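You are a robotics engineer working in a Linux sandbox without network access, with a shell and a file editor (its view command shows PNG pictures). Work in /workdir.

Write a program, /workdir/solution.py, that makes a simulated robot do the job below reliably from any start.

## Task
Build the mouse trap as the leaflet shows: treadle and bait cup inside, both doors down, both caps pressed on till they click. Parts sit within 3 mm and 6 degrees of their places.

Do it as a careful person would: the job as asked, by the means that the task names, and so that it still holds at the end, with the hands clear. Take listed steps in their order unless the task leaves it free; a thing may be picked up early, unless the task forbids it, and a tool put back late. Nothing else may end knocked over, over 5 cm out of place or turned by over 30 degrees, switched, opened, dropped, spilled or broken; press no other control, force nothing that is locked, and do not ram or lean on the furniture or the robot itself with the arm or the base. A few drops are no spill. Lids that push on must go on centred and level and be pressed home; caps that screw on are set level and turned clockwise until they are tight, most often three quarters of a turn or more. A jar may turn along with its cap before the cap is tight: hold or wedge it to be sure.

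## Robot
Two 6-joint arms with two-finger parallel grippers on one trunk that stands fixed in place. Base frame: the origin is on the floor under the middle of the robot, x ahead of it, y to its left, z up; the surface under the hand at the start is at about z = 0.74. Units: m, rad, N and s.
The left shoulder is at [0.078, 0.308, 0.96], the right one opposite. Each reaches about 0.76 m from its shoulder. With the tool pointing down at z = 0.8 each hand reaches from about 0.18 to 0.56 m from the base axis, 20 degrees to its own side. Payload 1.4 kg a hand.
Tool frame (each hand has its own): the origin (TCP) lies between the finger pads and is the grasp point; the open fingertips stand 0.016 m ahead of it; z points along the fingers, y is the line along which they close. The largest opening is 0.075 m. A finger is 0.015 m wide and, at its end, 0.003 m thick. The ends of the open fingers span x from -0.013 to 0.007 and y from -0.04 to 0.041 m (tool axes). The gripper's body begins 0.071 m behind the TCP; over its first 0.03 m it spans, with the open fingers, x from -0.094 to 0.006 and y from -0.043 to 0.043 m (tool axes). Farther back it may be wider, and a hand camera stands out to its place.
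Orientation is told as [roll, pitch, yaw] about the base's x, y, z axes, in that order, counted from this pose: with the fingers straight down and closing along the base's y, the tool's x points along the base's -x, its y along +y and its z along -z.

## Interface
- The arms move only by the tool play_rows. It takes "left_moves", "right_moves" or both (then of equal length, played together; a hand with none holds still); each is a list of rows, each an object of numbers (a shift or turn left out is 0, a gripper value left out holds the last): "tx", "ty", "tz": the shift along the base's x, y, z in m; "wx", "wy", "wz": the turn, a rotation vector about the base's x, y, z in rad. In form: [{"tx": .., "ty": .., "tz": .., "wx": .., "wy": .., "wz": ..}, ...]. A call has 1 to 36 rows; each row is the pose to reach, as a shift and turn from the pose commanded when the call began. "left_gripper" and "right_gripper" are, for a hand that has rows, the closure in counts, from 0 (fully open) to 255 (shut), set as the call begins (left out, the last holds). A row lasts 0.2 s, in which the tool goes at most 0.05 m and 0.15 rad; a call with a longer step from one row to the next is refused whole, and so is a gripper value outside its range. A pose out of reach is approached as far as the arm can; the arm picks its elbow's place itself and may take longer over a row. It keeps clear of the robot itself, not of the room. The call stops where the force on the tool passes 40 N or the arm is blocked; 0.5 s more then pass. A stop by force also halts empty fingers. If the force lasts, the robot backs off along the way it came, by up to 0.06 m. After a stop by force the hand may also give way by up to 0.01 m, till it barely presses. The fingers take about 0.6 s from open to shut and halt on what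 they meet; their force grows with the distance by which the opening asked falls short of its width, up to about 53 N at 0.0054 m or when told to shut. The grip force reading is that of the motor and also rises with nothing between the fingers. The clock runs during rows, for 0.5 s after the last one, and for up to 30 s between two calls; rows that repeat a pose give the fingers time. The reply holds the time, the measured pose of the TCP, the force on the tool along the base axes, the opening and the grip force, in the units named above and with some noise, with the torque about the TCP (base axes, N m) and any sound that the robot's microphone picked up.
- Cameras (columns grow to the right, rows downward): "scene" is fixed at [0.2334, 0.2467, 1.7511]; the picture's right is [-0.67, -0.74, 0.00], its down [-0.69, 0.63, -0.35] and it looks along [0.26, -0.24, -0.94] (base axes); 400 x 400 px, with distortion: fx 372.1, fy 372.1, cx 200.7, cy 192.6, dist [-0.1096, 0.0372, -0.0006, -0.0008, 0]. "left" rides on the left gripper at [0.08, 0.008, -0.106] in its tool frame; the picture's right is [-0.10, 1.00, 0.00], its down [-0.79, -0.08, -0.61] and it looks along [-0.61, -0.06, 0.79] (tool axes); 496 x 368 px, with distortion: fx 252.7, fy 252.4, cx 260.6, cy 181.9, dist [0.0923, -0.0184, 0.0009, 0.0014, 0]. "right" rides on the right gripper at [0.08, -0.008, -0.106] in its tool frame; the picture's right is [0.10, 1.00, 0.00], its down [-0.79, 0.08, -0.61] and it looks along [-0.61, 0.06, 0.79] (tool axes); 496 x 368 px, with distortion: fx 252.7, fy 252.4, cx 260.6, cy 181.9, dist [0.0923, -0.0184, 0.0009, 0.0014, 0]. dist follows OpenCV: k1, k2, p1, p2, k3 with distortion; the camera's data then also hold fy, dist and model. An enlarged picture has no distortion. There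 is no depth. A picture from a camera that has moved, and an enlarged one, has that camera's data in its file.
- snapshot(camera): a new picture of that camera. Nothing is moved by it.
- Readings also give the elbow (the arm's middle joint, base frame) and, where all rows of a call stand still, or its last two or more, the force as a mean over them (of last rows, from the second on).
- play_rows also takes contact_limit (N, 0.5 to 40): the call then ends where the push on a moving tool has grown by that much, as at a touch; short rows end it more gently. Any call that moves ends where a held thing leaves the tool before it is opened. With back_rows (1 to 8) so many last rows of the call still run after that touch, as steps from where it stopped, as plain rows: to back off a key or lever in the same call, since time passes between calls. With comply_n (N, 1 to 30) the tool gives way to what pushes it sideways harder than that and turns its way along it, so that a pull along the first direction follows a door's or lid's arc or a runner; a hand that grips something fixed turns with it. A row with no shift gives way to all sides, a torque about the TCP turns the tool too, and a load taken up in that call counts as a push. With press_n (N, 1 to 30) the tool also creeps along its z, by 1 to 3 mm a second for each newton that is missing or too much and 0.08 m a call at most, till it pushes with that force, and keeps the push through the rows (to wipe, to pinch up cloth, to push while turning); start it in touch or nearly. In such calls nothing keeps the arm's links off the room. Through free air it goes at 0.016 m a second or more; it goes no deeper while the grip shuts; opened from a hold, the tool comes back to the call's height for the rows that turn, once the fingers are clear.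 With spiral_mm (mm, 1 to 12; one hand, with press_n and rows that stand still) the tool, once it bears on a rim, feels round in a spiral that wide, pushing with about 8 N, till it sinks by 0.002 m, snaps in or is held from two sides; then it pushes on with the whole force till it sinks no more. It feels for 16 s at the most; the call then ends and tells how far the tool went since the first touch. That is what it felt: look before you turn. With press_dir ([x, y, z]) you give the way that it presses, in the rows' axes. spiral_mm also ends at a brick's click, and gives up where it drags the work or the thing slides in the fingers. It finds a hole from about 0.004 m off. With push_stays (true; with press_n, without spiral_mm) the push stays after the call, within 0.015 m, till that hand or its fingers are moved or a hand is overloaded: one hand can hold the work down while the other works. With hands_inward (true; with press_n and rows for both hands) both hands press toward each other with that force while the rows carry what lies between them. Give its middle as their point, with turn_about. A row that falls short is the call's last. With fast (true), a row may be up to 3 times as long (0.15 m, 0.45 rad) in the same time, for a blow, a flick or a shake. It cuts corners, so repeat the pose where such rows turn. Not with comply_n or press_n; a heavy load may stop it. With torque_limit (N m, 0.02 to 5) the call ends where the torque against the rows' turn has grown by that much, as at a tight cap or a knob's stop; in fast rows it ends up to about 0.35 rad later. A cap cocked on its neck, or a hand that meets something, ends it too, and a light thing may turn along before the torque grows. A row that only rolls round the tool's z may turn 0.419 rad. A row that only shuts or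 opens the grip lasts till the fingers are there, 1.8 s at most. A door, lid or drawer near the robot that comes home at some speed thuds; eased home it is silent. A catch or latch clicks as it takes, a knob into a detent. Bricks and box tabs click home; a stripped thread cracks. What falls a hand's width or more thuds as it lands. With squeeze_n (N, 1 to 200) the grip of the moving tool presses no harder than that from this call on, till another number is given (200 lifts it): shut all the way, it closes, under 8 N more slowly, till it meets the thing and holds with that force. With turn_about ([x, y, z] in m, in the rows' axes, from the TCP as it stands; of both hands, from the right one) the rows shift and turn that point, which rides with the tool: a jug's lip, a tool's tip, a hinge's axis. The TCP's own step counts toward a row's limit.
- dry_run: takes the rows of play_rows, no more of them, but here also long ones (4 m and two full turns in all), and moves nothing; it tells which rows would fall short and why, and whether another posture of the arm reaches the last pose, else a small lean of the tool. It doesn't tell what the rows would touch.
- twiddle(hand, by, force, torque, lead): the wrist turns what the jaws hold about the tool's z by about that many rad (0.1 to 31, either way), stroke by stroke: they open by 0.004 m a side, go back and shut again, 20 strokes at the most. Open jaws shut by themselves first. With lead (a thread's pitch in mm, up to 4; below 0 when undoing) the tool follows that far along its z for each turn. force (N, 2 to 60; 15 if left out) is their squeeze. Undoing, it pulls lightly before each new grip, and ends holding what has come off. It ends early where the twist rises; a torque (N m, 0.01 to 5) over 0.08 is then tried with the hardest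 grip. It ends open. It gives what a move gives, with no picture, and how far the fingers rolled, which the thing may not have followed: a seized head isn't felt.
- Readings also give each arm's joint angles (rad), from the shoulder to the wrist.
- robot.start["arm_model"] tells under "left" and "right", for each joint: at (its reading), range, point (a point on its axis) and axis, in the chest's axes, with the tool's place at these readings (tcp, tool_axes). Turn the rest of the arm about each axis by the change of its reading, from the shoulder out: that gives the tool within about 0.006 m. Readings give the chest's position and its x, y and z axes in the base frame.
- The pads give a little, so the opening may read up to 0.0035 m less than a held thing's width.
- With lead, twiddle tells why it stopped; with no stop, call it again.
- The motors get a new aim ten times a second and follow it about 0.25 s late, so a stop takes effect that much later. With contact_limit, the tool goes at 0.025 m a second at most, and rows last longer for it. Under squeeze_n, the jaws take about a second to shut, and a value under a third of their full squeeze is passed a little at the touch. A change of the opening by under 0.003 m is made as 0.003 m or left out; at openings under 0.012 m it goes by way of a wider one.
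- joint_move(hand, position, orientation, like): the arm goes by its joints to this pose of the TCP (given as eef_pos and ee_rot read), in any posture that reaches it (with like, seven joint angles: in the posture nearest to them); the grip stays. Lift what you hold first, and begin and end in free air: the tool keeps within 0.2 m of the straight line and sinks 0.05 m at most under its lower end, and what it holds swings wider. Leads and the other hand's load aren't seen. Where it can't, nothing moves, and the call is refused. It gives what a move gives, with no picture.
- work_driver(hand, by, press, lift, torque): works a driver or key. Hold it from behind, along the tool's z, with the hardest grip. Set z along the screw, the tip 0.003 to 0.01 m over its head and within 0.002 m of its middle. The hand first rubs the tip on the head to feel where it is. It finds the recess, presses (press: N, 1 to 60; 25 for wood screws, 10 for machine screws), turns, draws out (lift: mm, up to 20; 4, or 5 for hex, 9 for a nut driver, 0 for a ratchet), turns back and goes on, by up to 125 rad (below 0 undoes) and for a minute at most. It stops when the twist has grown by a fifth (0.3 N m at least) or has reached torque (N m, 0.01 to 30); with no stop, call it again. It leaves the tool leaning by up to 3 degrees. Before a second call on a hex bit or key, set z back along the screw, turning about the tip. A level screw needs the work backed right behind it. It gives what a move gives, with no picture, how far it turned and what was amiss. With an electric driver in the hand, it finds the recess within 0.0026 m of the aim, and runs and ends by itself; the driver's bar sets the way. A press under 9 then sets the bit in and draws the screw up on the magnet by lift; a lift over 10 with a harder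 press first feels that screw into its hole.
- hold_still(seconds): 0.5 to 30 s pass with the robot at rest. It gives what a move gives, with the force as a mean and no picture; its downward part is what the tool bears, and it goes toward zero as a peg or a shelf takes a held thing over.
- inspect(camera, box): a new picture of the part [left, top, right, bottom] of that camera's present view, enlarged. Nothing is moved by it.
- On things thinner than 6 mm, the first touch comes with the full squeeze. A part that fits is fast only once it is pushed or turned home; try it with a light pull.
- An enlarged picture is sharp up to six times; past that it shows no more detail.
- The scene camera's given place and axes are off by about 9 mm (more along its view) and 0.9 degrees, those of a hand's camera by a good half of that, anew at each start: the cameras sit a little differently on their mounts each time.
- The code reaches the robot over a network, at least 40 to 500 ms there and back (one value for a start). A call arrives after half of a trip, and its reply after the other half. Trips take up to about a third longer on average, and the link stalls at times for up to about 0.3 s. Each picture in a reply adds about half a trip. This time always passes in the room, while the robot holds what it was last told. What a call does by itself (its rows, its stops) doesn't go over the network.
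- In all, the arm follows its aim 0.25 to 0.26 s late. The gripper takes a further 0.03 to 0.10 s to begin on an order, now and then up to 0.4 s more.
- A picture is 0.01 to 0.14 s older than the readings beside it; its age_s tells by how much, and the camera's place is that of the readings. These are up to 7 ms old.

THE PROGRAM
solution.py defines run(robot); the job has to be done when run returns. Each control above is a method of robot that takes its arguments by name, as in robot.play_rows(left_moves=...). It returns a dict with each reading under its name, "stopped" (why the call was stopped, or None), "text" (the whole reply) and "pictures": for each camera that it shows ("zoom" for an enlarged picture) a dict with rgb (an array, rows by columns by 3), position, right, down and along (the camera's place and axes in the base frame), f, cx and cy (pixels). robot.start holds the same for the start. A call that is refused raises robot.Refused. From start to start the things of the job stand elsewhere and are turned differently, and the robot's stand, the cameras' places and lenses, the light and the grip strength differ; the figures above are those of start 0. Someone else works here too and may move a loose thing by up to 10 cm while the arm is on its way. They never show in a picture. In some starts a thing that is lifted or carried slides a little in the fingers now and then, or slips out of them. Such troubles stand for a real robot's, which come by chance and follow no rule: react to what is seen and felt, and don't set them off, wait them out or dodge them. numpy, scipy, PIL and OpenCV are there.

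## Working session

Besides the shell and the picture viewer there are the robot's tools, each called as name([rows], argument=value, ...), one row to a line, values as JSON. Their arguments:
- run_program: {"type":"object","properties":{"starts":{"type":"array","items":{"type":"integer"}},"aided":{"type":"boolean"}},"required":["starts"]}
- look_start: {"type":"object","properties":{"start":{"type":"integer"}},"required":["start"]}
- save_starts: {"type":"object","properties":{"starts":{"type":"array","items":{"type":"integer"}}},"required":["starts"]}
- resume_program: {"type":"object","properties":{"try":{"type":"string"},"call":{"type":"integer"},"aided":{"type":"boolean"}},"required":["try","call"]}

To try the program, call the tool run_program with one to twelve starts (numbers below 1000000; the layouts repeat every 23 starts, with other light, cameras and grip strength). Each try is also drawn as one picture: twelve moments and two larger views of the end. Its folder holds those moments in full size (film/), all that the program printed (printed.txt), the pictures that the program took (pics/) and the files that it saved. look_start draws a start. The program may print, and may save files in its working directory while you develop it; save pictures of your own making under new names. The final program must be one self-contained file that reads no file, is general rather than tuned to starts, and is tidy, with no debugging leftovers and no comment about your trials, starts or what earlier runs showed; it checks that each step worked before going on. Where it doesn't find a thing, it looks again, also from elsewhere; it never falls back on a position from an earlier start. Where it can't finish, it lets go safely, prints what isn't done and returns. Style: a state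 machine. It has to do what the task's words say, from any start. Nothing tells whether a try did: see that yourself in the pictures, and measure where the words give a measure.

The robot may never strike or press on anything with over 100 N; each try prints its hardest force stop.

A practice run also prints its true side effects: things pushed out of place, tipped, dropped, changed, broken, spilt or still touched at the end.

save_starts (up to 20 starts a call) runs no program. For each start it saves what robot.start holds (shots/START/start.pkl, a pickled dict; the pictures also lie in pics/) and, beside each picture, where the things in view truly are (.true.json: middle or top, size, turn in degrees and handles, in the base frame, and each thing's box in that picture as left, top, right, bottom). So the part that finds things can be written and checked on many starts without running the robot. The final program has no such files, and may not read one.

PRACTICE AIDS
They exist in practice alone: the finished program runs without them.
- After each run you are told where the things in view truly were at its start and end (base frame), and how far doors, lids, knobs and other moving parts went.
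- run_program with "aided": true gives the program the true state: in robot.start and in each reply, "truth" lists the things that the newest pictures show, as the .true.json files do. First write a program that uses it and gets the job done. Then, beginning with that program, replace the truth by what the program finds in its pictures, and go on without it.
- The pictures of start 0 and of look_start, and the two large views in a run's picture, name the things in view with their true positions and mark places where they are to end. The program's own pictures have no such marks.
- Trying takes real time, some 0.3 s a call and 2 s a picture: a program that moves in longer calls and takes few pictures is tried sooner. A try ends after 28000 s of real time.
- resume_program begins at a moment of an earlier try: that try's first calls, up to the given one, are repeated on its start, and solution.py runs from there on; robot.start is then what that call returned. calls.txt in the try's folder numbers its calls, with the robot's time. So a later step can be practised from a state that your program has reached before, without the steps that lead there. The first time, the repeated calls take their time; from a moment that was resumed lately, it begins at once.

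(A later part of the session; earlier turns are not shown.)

```bash
cd /workdir && ls -la . src dev && wc -l src/*.py && cat src/a_geo.py src/b_shape.py
```

```text
.:
total 68
drwxr-xr-x  8 agent agent  4096 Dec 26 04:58 .
drwxr-xr-x 22 root  root   4096 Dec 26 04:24 ..
drwxr-xr-x  4 agent agent  4096 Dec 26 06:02 dev
drwxr-xr-x  2 agent agent  4096 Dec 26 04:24 pics
drwxr-xr-x 35 agent agent  4096 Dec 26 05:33 runs
drwxr-xr-x 25 agent agent  4096 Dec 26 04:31 shots
-rw-r--r--  1 agent agent 35611 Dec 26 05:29 solution.py
drwxr-xr-x  2 agent agent  4096 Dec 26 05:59 src
drwxr-xr-x  3 agent agent  4096 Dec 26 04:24 start0

dev:
total 6424
drwxr-xr-x 4 agent agent    4096 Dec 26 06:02 .
drwxr-xr-x 8 agent agent    4096 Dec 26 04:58 ..
-rwxr-xr-x 1 agent agent     314 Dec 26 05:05 build.sh
-rw-r--r-- 1 agent agent  162454 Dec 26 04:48 cal.pkl
-rw-r--r-- 1 agent agent    2232 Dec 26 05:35 col.py
-rw-r--r-- 1 agent agent    1872 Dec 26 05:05 dbg.py
-rw-r--r-- 1 agent agent    2106 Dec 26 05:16 hook.py
-rw-r--r-- 1 agent agent  173638 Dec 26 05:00 lay.png
-rw-r--r-- 1 agent agent    1198 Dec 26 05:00 lay.py
-rw-r--r-- 1 agent agent     206 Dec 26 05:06 lib.py
-rw-r--r-- 1 agent agent    1542 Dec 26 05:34 mos.py
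-rw-r--r-- 1 agent agent 2851166 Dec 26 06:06 o.png
-rw-r--r-- 1 agent agent 3282956 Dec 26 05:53 o2.png
drwxr-xr-x 2 agent agent    4096 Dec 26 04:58 old
-rw-r--r-- 1 agent agent     763 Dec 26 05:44 prep.py
drwxr-xr-x 2 agent agent    4096 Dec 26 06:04 sv
-rw-r--r-- 1 agent agent    1636 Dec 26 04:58 t1.py
-rw-r--r-- 1 agent agent    2242 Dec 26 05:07 t2.py
-rw-r--r-- 1 agent agent     837 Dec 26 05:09 t3.py
-rw-r--r-- 1 agent agent    1407 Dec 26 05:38 t4.py
-rw-r--r-- 1 agent agent     798 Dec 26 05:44 t5.py
-rw-r--r-- 1 agent agent    1904 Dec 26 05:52 t6.py
-rw-r--r-- 1 agent agent    1199 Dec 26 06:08 t7.py
-rw-r--r-- 1 agent agent    1119 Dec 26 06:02 wl.py
-rw-r--r-- 1 agent agent    3271 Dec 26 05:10 x1.py
-rw-r--r-- 1 agent agent    3882 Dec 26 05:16 x2.py
-rw-r--r-- 1 agent agent    2059 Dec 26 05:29 x3.py
-rw-r--r-- 1 agent agent    1140 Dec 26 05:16 xh.py

src:
total 96
drwxr-xr-x 2 agent agent  4096 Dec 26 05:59 .
drwxr-xr-x 8 agent agent  4096 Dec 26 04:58 ..
-rw-r--r-- 1 agent agent  5952 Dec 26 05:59 a_geo.py
-rw-r--r-- 1 agent agent 12870 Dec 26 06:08 b_shape.py
-rw-r--r-- 1 agent agent 11303 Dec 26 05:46 c_vis.py
-rw-r--r-- 1 agent agent  8025 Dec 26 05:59 d_rig.py
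-rw-r--r-- 1 agent agent  6071 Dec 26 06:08 e_kinds.py
-rw-r--r-- 1 agent agent 10368 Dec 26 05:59 f_find.py
-rw-r--r-- 1 agent agent  5123 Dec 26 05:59 g_world.py
-rw-r--r-- 1 agent agent 12566 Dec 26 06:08 h_plan.py
  171 src/a_geo.py
  288 src/b_shape.py
  225 src/c_vis.py
  179 src/d_rig.py
  112 src/e_kinds.py
  174 src/f_find.py
  105 src/g_world.py
  223 src/h_plan.py
 1477 total
"""Builds the mouse trap of the leaflet with two arms.

Every thing has a small solid model. The scene camera finds the things, the hand cameras measure them by
laying the models' edges on the pictures, and views of the board calibrate both arms as the work goes on.
A state machine plans each step, carries it out under the hand's camera and checks it before the next.
"""
from functools import lru_cache

import cv2
import numpy as np
from scipy.spatial import ConvexHull
from scipy.spatial.transform import Rotation

MM = 1e-3
DEG = np.pi / 180
TABLE_Z = 0.74


# ---------------------------------------------------------------- poses

def unit(v):
    return v / np.maximum(np.linalg.norm(v, axis=-1, keepdims=True), 1e-12)


def turn(axis, angle):
    """Pose (or stack of poses) that turns about axis 0, 1 or 2."""
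    c, s = np.cos(angle), np.sin(angle)
    i, j = (axis + 1) % 3, (axis + 2) % 3
    T = np.zeros(np.shape(angle) + (4, 4))
    T[..., axis, axis] = T[..., 3, 3] = 1
    T[..., i, i], T[..., i, j], T[..., j, i], T[..., j, j] = c, -s, s, c
    return T


def shift(x=0.0, y=0.0, z=0.0):
    T = np.eye(4)
    T[:3, 3] = x, y, z
    return T


def pose(R, p=(0, 0, 0)):
    T = shift(*p)
    T[:3, :3] = R
    return T


def flat(x, y, z, yaw):
    return shift(x, y, z) @ turn(2, yaw)


def yaw_of(T):
    return np.arctan2(T[1, 0] - T[0, 1], T[0, 0] + T[1, 1])


def inv(T):
    return pose(T[:3, :3].T, -T[:3, :3].T @ T[:3, 3])


def apply(T, points):
    return np.asarray(points) @ T[:3, :3].T + T[:3, 3]


def exp6(d):
    return pose(Rotation.from_rotvec(d[3:]).as_matrix(), d[:3])


def log6(T):
    return np.r_[T[:3, 3], Rotation.from_matrix(T[:3, :3]).as_rotvec()]


def gap(A, B):
    """Distance and angle between two poses."""
    d = log6(inv(A) @ B)
    return np.linalg.norm(d[:3]), np.linalg.norm(d[3:])


def blend(A, B, share):
    return A @ exp6(share * log6(inv(A) @ B))


def carried(T):
    """Matrix that takes a small motion told in frame T into T's parent frame."""
    R, A = T[:3, :3], np.zeros((6, 6))
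    A[:3, :3] = A[3:, 3:] = R
    A[:3, 3:] = np.cross(T[:3, 3], R.T).T
    return A


def belief(mm, degrees):
    """Information matrix of a pose from its uncertainty along and about its own axes."""
    return np.diag(1 / np.r_[np.ones(3) * mm * MM, np.ones(3) * degrees * DEG] ** 2)


# ---------------------------------------------------------------- arm kinematics

SIDE = {"left": 1.0, "right": -1.0}
DOWN = turn(1, np.pi)
LOW = np.array([-2.583, -1.536, 0.035, -1.536, 0.035, -2.059])
HIGH = np.array([3.019, 2.059, 3.054, 1.536, 3.107, 2.059])
UPPER_ARM, FOREARM, WRIST, TOOL = 0.264, (-0.06, 0, 0.245), 0.074, (0.044, 0, 0.1663)


def arm_base(name):
    return np.array([0.06, 0.3 * SIDE[name], 0.96])


def links(name, q):
    """Frames of the shoulder, elbow, both wrist joints and the tool."""
    s = SIDE[name]
    shoulder = shift(*arm_base(name)) @ turn(2, -s * q[..., 0]) @ shift(0.02) @ turn(1, q[..., 1])
    elbow = shoulder @ shift(z=UPPER_ARM) @ turn(1, q[..., 2])
    pitch = elbow @ shift(*FOREARM) @ turn(1, q[..., 3])
    swing = pitch @ shift(z=WRIST) @ turn(0, s * (np.pi / 2 - q[..., 4]))
    return shoulder, elbow, pitch, swing, swing @ turn(2, -s * q[..., 5]) @ shift(*TOOL)


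def forward(name, q):
    return links(name, q)[-1]


def inverse(name, T):
    """Joint angles for a tool pose or a stack of them; not a number where it is out of reach."""
    s, R = SIDE[name], T[..., :3, :3]
    w = T[..., :3, 3] - R @ TOOL - arm_base(name)
    heading = np.arctan2(w[..., 1], w[..., 0])
    R = turn(2, -heading)[..., :3, :3] @ R
    swing = np.arcsin(np.clip(-R[..., 1, 2], -1, 1))
    pitch = np.arctan2(R[..., 0, 2], R[..., 2, 2]) % (2 * np.pi)
    R = (turn(0, -swing) @ turn(1, -pitch))[..., :3, :3] @ R
    out, up = np.hypot(w[..., 0], w[..., 1]) - 0.02 - WRIST * np.sin(pitch), w[..., 2] - WRIST * np.cos(pitch)
    fore = np.linalg.norm(FOREARM)
    c = (out ** 2 + up ** 2 - UPPER_ARM ** 2 - fore ** 2) / (2 * UPPER_ARM * fore)
    bend = np.where(np.abs(c) <= 1, np.arccos(np.clip(c, -1, 1)), np.nan)
    shoulder = np.arctan2(out, up) - np.arctan2(fore * np.sin(bend), UPPER_ARM + fore * c)
    elbow = bend + np.arctan2(-FOREARM[0], FOREARM[2])
    return np.stack([-s * heading, shoulder, elbow, pitch - shoulder - elbow, np.pi / 2 - s * swing,
                     -s * np.arctan2(R[..., 1, 0], R[..., 0, 0])], -1)


def within_limits(q, spare, elbow):
    return (q > LOW + spare).all(-1) & (q < HIGH - spare).all(-1) & (q[..., 2] > elbow)


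def gravity_load(name, q):
    """Torque of the arm's weight on each joint, in N m."""
    frames = links(name, q)[:4]
    centres = [apply(T, c) for T, c in zip(frames, [(0, 0, 0.13), (-0.05, 0, 0.12), (0, 0, 0.05), (0, 0, 0.06)])]
    axes = [T[:3, 1] for T in frames[:3]] + [-SIDE[name] * frames[3][:3, 0]]
    load = np.zeros(6)
    for j, (T, axis) in enumerate(zip(frames, axes)):
        arm = sum(weight * (c - T[:3, 3]) for weight, c in zip((14.4, 9.6, 7.8, 7.4)[j:], centres[j:]))
        load[j + 1] = arm[0] * axis[1] - arm[1] * axis[0]
    return load


def tool_pose(p, yaw=0.0, lean=0.0):
    """The tool at p, its camera behind it as seen along yaw, its fingers leaning ahead by lean."""
    return flat(*p, yaw) @ turn(1, -lean) @ DOWN


# Balls that cover the arm: frame (as in links), centre and radius.
BALLS = ([(0, (0, 0, z), 0.046) for z in (0, 0.07, 0.14, 0.2, 0.264)]
         + [(1, (-0.06, 0, z), 0.046) for z in (0.01, 0.07, 0.13, 0.19, 0.245)] + [(3, (0, 0, 0), 0.046)]
         + [(4, (-0.044, 0, -0.115), 0.04), (4, (-0.065, 0, -0.07), 0.055), (4, (-0.02, 0, -0.07), 0.055),
            (4, (-0.01, 0, -0.02), 0.048), (4, (0.085, 0, -0.117), 0.03)])
RADII, ARM_BALLS = np.array([radius for _, _, radius in BALLS]), 11


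def balls(name, q):
    frames = links(name, q)
    return np.stack([frames[k][..., :3, :3] @ centre + frames[k][..., :3, 3] for k, centre, _ in BALLS], -2)

# ---------------------------------------------------------------- solid models

# Directions in log colour in which a material stands out from wood and table.
PLAIN, GREY, BLACK = (0, 0, 0), (-0.7, 0, 0.7), (-0.6, -0.6, -0.6)
GREEN, YELLOW, RED = (-0.7, 0.7, 0), (0.3, 0.5, -0.8), (0.7, -0.7, 0)
X, Y, Z = np.eye(3)


class Shape:
    """Convex solids, for hiding and clearance, and points along their edges. It is built in mm."""

    def __init__(self, step=3.0, cue=PLAIN):
        self.step, self.cue = step, cue
        self.solids, self.corners, self.rows, self.ribs = [], [], [], []

    def solid(self, points):
        """Adds a solid and returns its edges as (end, end, normal, normal)."""
        hull = ConvexHull(np.array(points, float))
        N = hull.equations
        self.solids.append(N[np.unique(N.round(4) + 0.0, axis=0, return_index=True)[1]] * [1, 1, 1, MM])
        self.corners.append(hull.points[hull.vertices] * MM)
        edges = [(*hull.points[np.intersect1d(hull.simplices[i], hull.simplices[j])], N[i, :3], N[j, :3])
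                 for i, near in enumerate(hull.neighbors) for j in near if j > i and N[i, :3] @ N[j, :3] < 0.999]
        self.ribs += [np.linspace(a, b, int(np.linalg.norm(b - a) / 4) + 2) * MM for a, b, _, _ in edges]
        return edges

    def mark(self, p, tangent, n1, n2, radius, limb, weight, hole=False):
        one = np.ones((len(p), 1))
        self.rows.append(np.hstack([p * MM, one * tangent, one * n1, one * n2,
                                    one * [radius * MM, limb, weight, hole], one * self.cue]))

    def edge(self, a, b, n1, n2, radius=0.0, weight=1.0, limb=0):
        a, b, n1, n2 = (np.array(v, float) for v in (a, b, n1, n2))
        count = max(1, int(np.linalg.norm(b - a) / self.step + 0.37))
        points = a + (np.arange(count)[:, None] + 0.5) / count * (b - a)
        self.mark(points - radius * (n1 + n2) / (1 + n1 @ n2), unit(b - a), n1, n2, radius, limb, weight)

    def block(self, points, radius=0.0, weight=1.0):
        for edge in self.solid(points):
            if weight:
                self.edge(*edge, radius, weight)

    def box(self, xs, ys, zs, radius=0.0, weight=1.0):
        self.block([(x, y, z) for x in xs for y in ys for z in zs], radius, weight)

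    def circle(self, centre, axis, radius, n1=(-1, 0), n2=(0, 1)):
        """n1 and n2 are the normals of its two faces as (outward, along the axis); left out, it is a hole."""
        count = max(12, int(2 * np.pi * radius / self.step))
        a = (np.arange(count)[:, None] + 0.5) * 2 * np.pi / count
        out = np.cos(a) * np.roll(axis, 1) + np.sin(a) * np.roll(axis, 2)
        m1, m2 = (unit(n[0] * out + n[1] * axis) for n in (n1, n2))
        self.mark(centre + radius * out, np.cross(axis, out), m1, m2, 0, 0, 1, hole=n1[0] < 0)

    def rod(self, a, b, radius, weight=1.0):
        for side in (-1, 1):
            self.edge(a, b, np.zeros(3), np.zeros(3), radius, weight, side)

    def lathe(self, foot, axis, profile, solid=True, seen=True):
        """A convex turned body; profile lists (radius, height) from the foot up."""
        a = np.arange(12)[:, None] * np.pi / 6
        out = np.cos(a) * np.roll(axis, 1) + np.sin(a) * np.roll(axis, 2)
        if solid:
            self.solid(np.vstack([foot + h * axis + r * out for r, h in profile]))
        normals = [(0, -1)] + [(h1 - h0, r0 - r1) for (r0, h0), (r1, h1) in zip(profile, profile[1:])] + [(0, 1)]
        for k, (r, h) in enumerate(profile if seen else []):
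            self.circle(foot + h * axis, axis, r, normals[k], normals[k + 1])
            if k and profile[k - 1][0] == r:
                self.rod(foot + profile[k - 1][1] * axis, foot + h * axis, r)

    def done(self, opaque=True):
        """Packs the solids and drops the edges that lie inside the body or in a flat face of it."""
        self.opaque = opaque and bool(self.solids)
        if self.solids:
            self.planes = np.vstack(self.solids)
            self.first = np.cumsum([0] + [len(s) for s in self.solids[:-1]])
            ribs = np.vstack(self.ribs)
            self.skin = ribs[np.unique(np.rint(ribs / (2.5 * MM)), axis=0, return_index=True)[1]]
            self.hull = np.vstack(self.corners)
            self.low, self.high = self.hull.min(0), self.hull.max(0)
            self.middle, self.size = (self.low + self.high) / 2, np.linalg.norm(self.high - self.low)
        if self.rows:
            E = np.vstack(self.rows)
            if self.opaque:
                n1, n2 = E[:, 6:9], E[:, 9:12]
                sharp = E[:, :3] + E[:, 12:13] * (n1 + n2) / (1 + (n1 * n2).sum(1, keepdims=True))
                a, b, c = (self.distance(sharp + 0.15 * MM * d) < 0 for d in (n1 - n2, n2 - n1, n1 + n2))
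                E = E[(E[:, 13] != 0) | (E[:, 15] != 0) | ~(a | b | c) | (c & (a != b))]
            self.points, self.tangent, self.n1, self.n2 = E[:, :3], E[:, 3:6], E[:, 6:9], E[:, 9:12]
            self.radius, self.limb, self.weight, self.cues = E[:, 12:13], E[:, 13], E[:, 14], E[:, 16:19]
            self.one_colour = len(np.unique(self.cues, axis=0)) == 1
        return self

    def distance(self, points):
        """A lower bound of each point's distance from the solids; below 0 inside."""
        return np.maximum.reduceat(points @ self.planes[:, :3].T + self.planes[:, 3], self.first, axis=1).min(1)

    def hides(self, eye, points, grow=0.0):
        """Which points this shape, grown a little, hides from the eye."""
        if not len(points):
            return np.zeros(0, bool)
        rate = (points - eye) @ self.planes[:, :3].T
        rate[np.abs(rate) < 1e-12] = 1e-12
        s = (grow - self.planes[:, :3] @ eye - self.planes[:, 3]) / rate
        enter = np.maximum.reduceat(np.where(rate < 0, s, 0), self.first, axis=1)
        leave = np.minimum.reduceat(np.where(rate > 0, s, 1), self.first, axis=1)
        return (enter < leave).any(1)

    def contour(self, eye):
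        """The edge points as the eye sees them: place, facing it, on an outline, outward direction."""
        view = unit(eye - self.points)
        f1, f2 = (self.n1 * view).sum(1), (self.n2 * view).sum(1)
        side, mid = unit(np.cross(self.tangent, view)), unit(self.n1 + self.n2)
        side *= np.where(self.limb != 0, self.limb, np.sign((side * mid).sum(1)))[:, None]
        rim = (self.limb != 0) | (f1 * f2 < 0)
        facing = (self.limb != 0) | (np.maximum(f1, f2) > 0.03)
        return self.points + self.radius * np.where(rim[:, None], side, mid), facing, rim, side


def apart(a, A, b, B, margin):
    """Whether shape a at pose A keeps that far from shape b at pose B."""
    T = inv(B) @ A
    if np.linalg.norm(apply(T, a.middle) - b.middle) > (a.size + b.size) / 2 + margin:
        return True
    for one, other, at in ((a, b, T), (b, a, inv(T))):
        P = apply(at, one.skin)
        P = P[((P > other.low - margin) & (P < other.high + margin)).all(1)]
        if len(P) and other.distance(P).min() < margin:
            return False
    return True


BOARD_TOP = 14.0
POST_Y, POST_TOP, GUIDE_X, FORK_X, RING_X = 43.0, 73.6, 78.8, -45.4, 38.0
AXLE_X, GUIDE_TOP, TUNNEL_TOP, PLATE_TOP = -23.6, 78.0, 60.0, 3.2


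def board_shape():
    """Origin in the middle of the top face, x towards the ring."""
    s = Shape(3.0)
    s.box((-110, 110), (-58, 58), (-14, 0), 1.3, 0.7)
    for b in (-1, 1):
        s.cue = GREY
        s.lathe((0, b * POST_Y, 0), Z, [(3, 0), (3, POST_TOP - 1.4), (2, POST_TOP)])
        s.block([(x, b * y, z) for x in (-60, 60)
                 for y, z in [(28.6, 0), (32.6, 0), (32.6, 9), (30.5, 9), (28.6, 4.9)]], weight=0.6)
        for a in (-1, 1):
            s.cue = GREY
            s.lathe((a * GUIDE_X, b * 44, 0), Z, [(2.9, 0), (2.9, 9.5), (1.7, 11)])
            s.cue = BLACK
            s.block([(FORK_X + a * x, b * y, z) for y in (19.7, 24.3)
                     for x, z in [(2.8, 0), (6.1, 0), (6.1, 9.1), (5.4, 9.1), (2.8, 5.2)]])
    s.lathe((RING_X, 0, 0), Z, [(16.4, 0), (16.4, 7)], solid=False)
    s.circle((RING_X, 0, 7), Z, 13.9)
    return s.done()


def treadle_shape():
    s = Shape(2.0, YELLOW)
    s.box((-24.6, 25.6), (-18.4, 18.4), (4.6, 6.1))
    s.box((-8.7, 11.8), (-1.8, 1.8), (6.1, 27.6), 0.4)
    s.box((20, 25), (-10, 10), (0, 4.6), weight=0)
    s.cue = GREY
    for b in (-1, 1):
        s.lathe((AXLE_X, b * 18.4, 2.3), b * Y, [(2.3, 0), (2.3, 3.6)])
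    return s.done()


def cup_shape():
    s = Shape(2.0, GREY)
    s.lathe((0, 0, 0), Z, [(10.9, 0), (12, 1.4), (12, 23.9)])
    s.circle((0, 0, 23.9), Z, 9.9)
    return s.done()


def guide_shape():
    s = Shape(3.0, GREEN)
    for b in (-1, 1):
        s.box((-8, 8), (b * 32.2, b * 36.4), (0, GUIDE_TOP))
        s.box((-8, 8), (b * 36.4, b * 52), (0, 9.4))
        s.circle((0, b * 44, 9.4), Z, 3.45)
        s.box((b * 4.2, b * 8), (-26.2, 26.2), (57.8, GUIDE_TOP))
        for a in (-1, 1):
            s.box((a * 4.2, a * 8), (b * 26.2, b * 32.2), (0, GUIDE_TOP))
    return s.done()


def tunnel_shape():
    s = Shape(4.0, GREY)
    x, y, z, r = 69, 27, 59, 1.0
    s.box((-70, 70), (-28, 28), (58, TUNNEL_TOP), weight=0)
    for b in (-1, 1):
        s.box((-70, 70), (b * 26, b * 28), (0, TUNNEL_TOP), weight=0)
        s.rod((-x, b * y, z), (x, b * y, z), r)
        s.rod((-x, b * y, r), (x, b * y, r), r)
        s.rod((b * x, -y, z), (b * x, y, z), r)
        for a in (-1, 1):
            s.rod((a * x, b * y, r), (a * x, b * y, z), r)
    return s.done(opaque=False)


def door_shape():
    s = Shape(3.0, GREY)
    s.box((-1.2, 1.2), (-31, 31), (0, 87.4))
    s.cue = RED
    s.box((-6.1, 6.1), (-19.6, 19.6), (86, 102), 1.5)
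    return s.done()


def handle_shape():
    s = Shape(2.5, GREY)
    s.box((-9, 9), (-53, 53), (0, PLATE_TOP))
    for b in (-1, 1):
        s.circle((0, b * POST_Y, PLATE_TOP), Z, 3.76)
        s.rod((0, b * 22.1, 5), (0, b * 22.1, 26.5), 1.85)
        s.lathe((0, b * 22.1, PLATE_TOP), Z, [(1.85, 0), (1.85, 28)], seen=False)
    s.cue = PLAIN
    s.lathe((0, -17, 31.5), Y, [(6.45, 0), (6.45, 34)])
    return s.done()


def cap_shape():
    s = Shape(1.5, BLACK)
    s.lathe((0, 0, 0), Z, [(7.5, 0), (7.5, 13.25), (4, 16.3)])
    return s.done()


def rack_shape():
    """The part of the rack that is round one door, in that door's frame."""
    s = Shape()
    s.box((-28, 28), (-44, 44), (-6, 19), weight=0)
    return s.done()


def leaflet_shape():
    """The sheet leans back towards +y on a stand; the origin is under the middle of the two."""
    s = Shape(12.0)
    sheet = [(-210, -96.5, 2), (210, -96.5, 2), (210, 52, 263), (-210, 52, 263)]
    face = unit(np.array([0, -261, 148.5]))
    s.block([corner - depth * face for corner in sheet for depth in (0, 1)], weight=0)
    s.block([(x, y, z) for x in (-205, 205) for y, z in [(-90, 0), (55, 258), (96.5, 0)]], weight=0)
    for a, b in zip(sheet, sheet[1:] + sheet[:1]):
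        s.edge(a, b, face, unit(np.cross(np.subtract(b, a), face)) - 0.9 * face)
    return s.done(opaque=False)


def frame_shape():
    """The robot's cross bar, its mast and the feet of its arms, in the base frame."""
    s = Shape()
    s.box((-80, 161), (-435, 435), (797, 861), weight=0)
    s.box((-50, 10), (-30, 30), (861, 1500), weight=0)
    for b in (-1, 1):
        s.lathe((60, b * 300, 861), Z, [(45, 0), (45, 130)], seen=False)
    return s.done()


def finger_outline(width):
    """The edges of both fingers that the hand's own camera sees, in the tool frame."""
    s = Shape(1.5, BLACK)
    w = width / MM / 2
    for b in (-1, 1):
        near = [(6.13, b * (w + 2.82), 15.7), (6.35, b * (w + 7.53), -11.1), (6.68, b * (w + 14.29), -28)]
        far = [(-4.68, b * w, 16.1), (-17.2, b * w, 2), (-32.63, b * (w + 1.05), -15)]
        for k in range(2):
            s.edge(near[k], near[k + 1], X, (-0.6, 0.8 * b, 0))
            s.edge(far[k], far[k + 1], -b * Y, unit(Z - X))
        s.edge((6, b * (w + 0.3), 16.41), (6, b * (w + 2.52), 16.41), X, Z, weight=3)
    return s.done()


@lru_cache(maxsize=None)
def gripper_of(opening, whole):
    s, w = Shape(), opening / 2
    levels = [(16.4, -4.7, 2.9), (-11, -29, 7.6), (-30, -50, 15.5), (-47, -86, 29), (-63, -90, 29)]
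    for b in (-1, 1):
        for pair in zip(levels, levels[1:]):
            s.solid([(x, b * y, z) for z, far, thick in pair for x in (far, 6.5) for y in (w, w + thick)])
    s.box((-94, 7), (-50, 50), (-90, -56), weight=0)
    if whole:
        s.lathe((-44, 0, -195), Z, [(32, 0), (32, 105)], seen=False)
        s.box((-20, 80), (-14, 14), (-123, -110), weight=0)
        s.solid([(88 + x, y, -117 + z) for y in (-21, 21) for x, z in [(17, 0), (-17, 0), (0, 17), (0, -17)]])
    return s.done()


def gripper_shape(width, whole=True):
    """Fingers and body in the tool frame; the whole of it also has the wrist and the camera."""
    return gripper_of(2 * round(width / MM / 2), whole)
```

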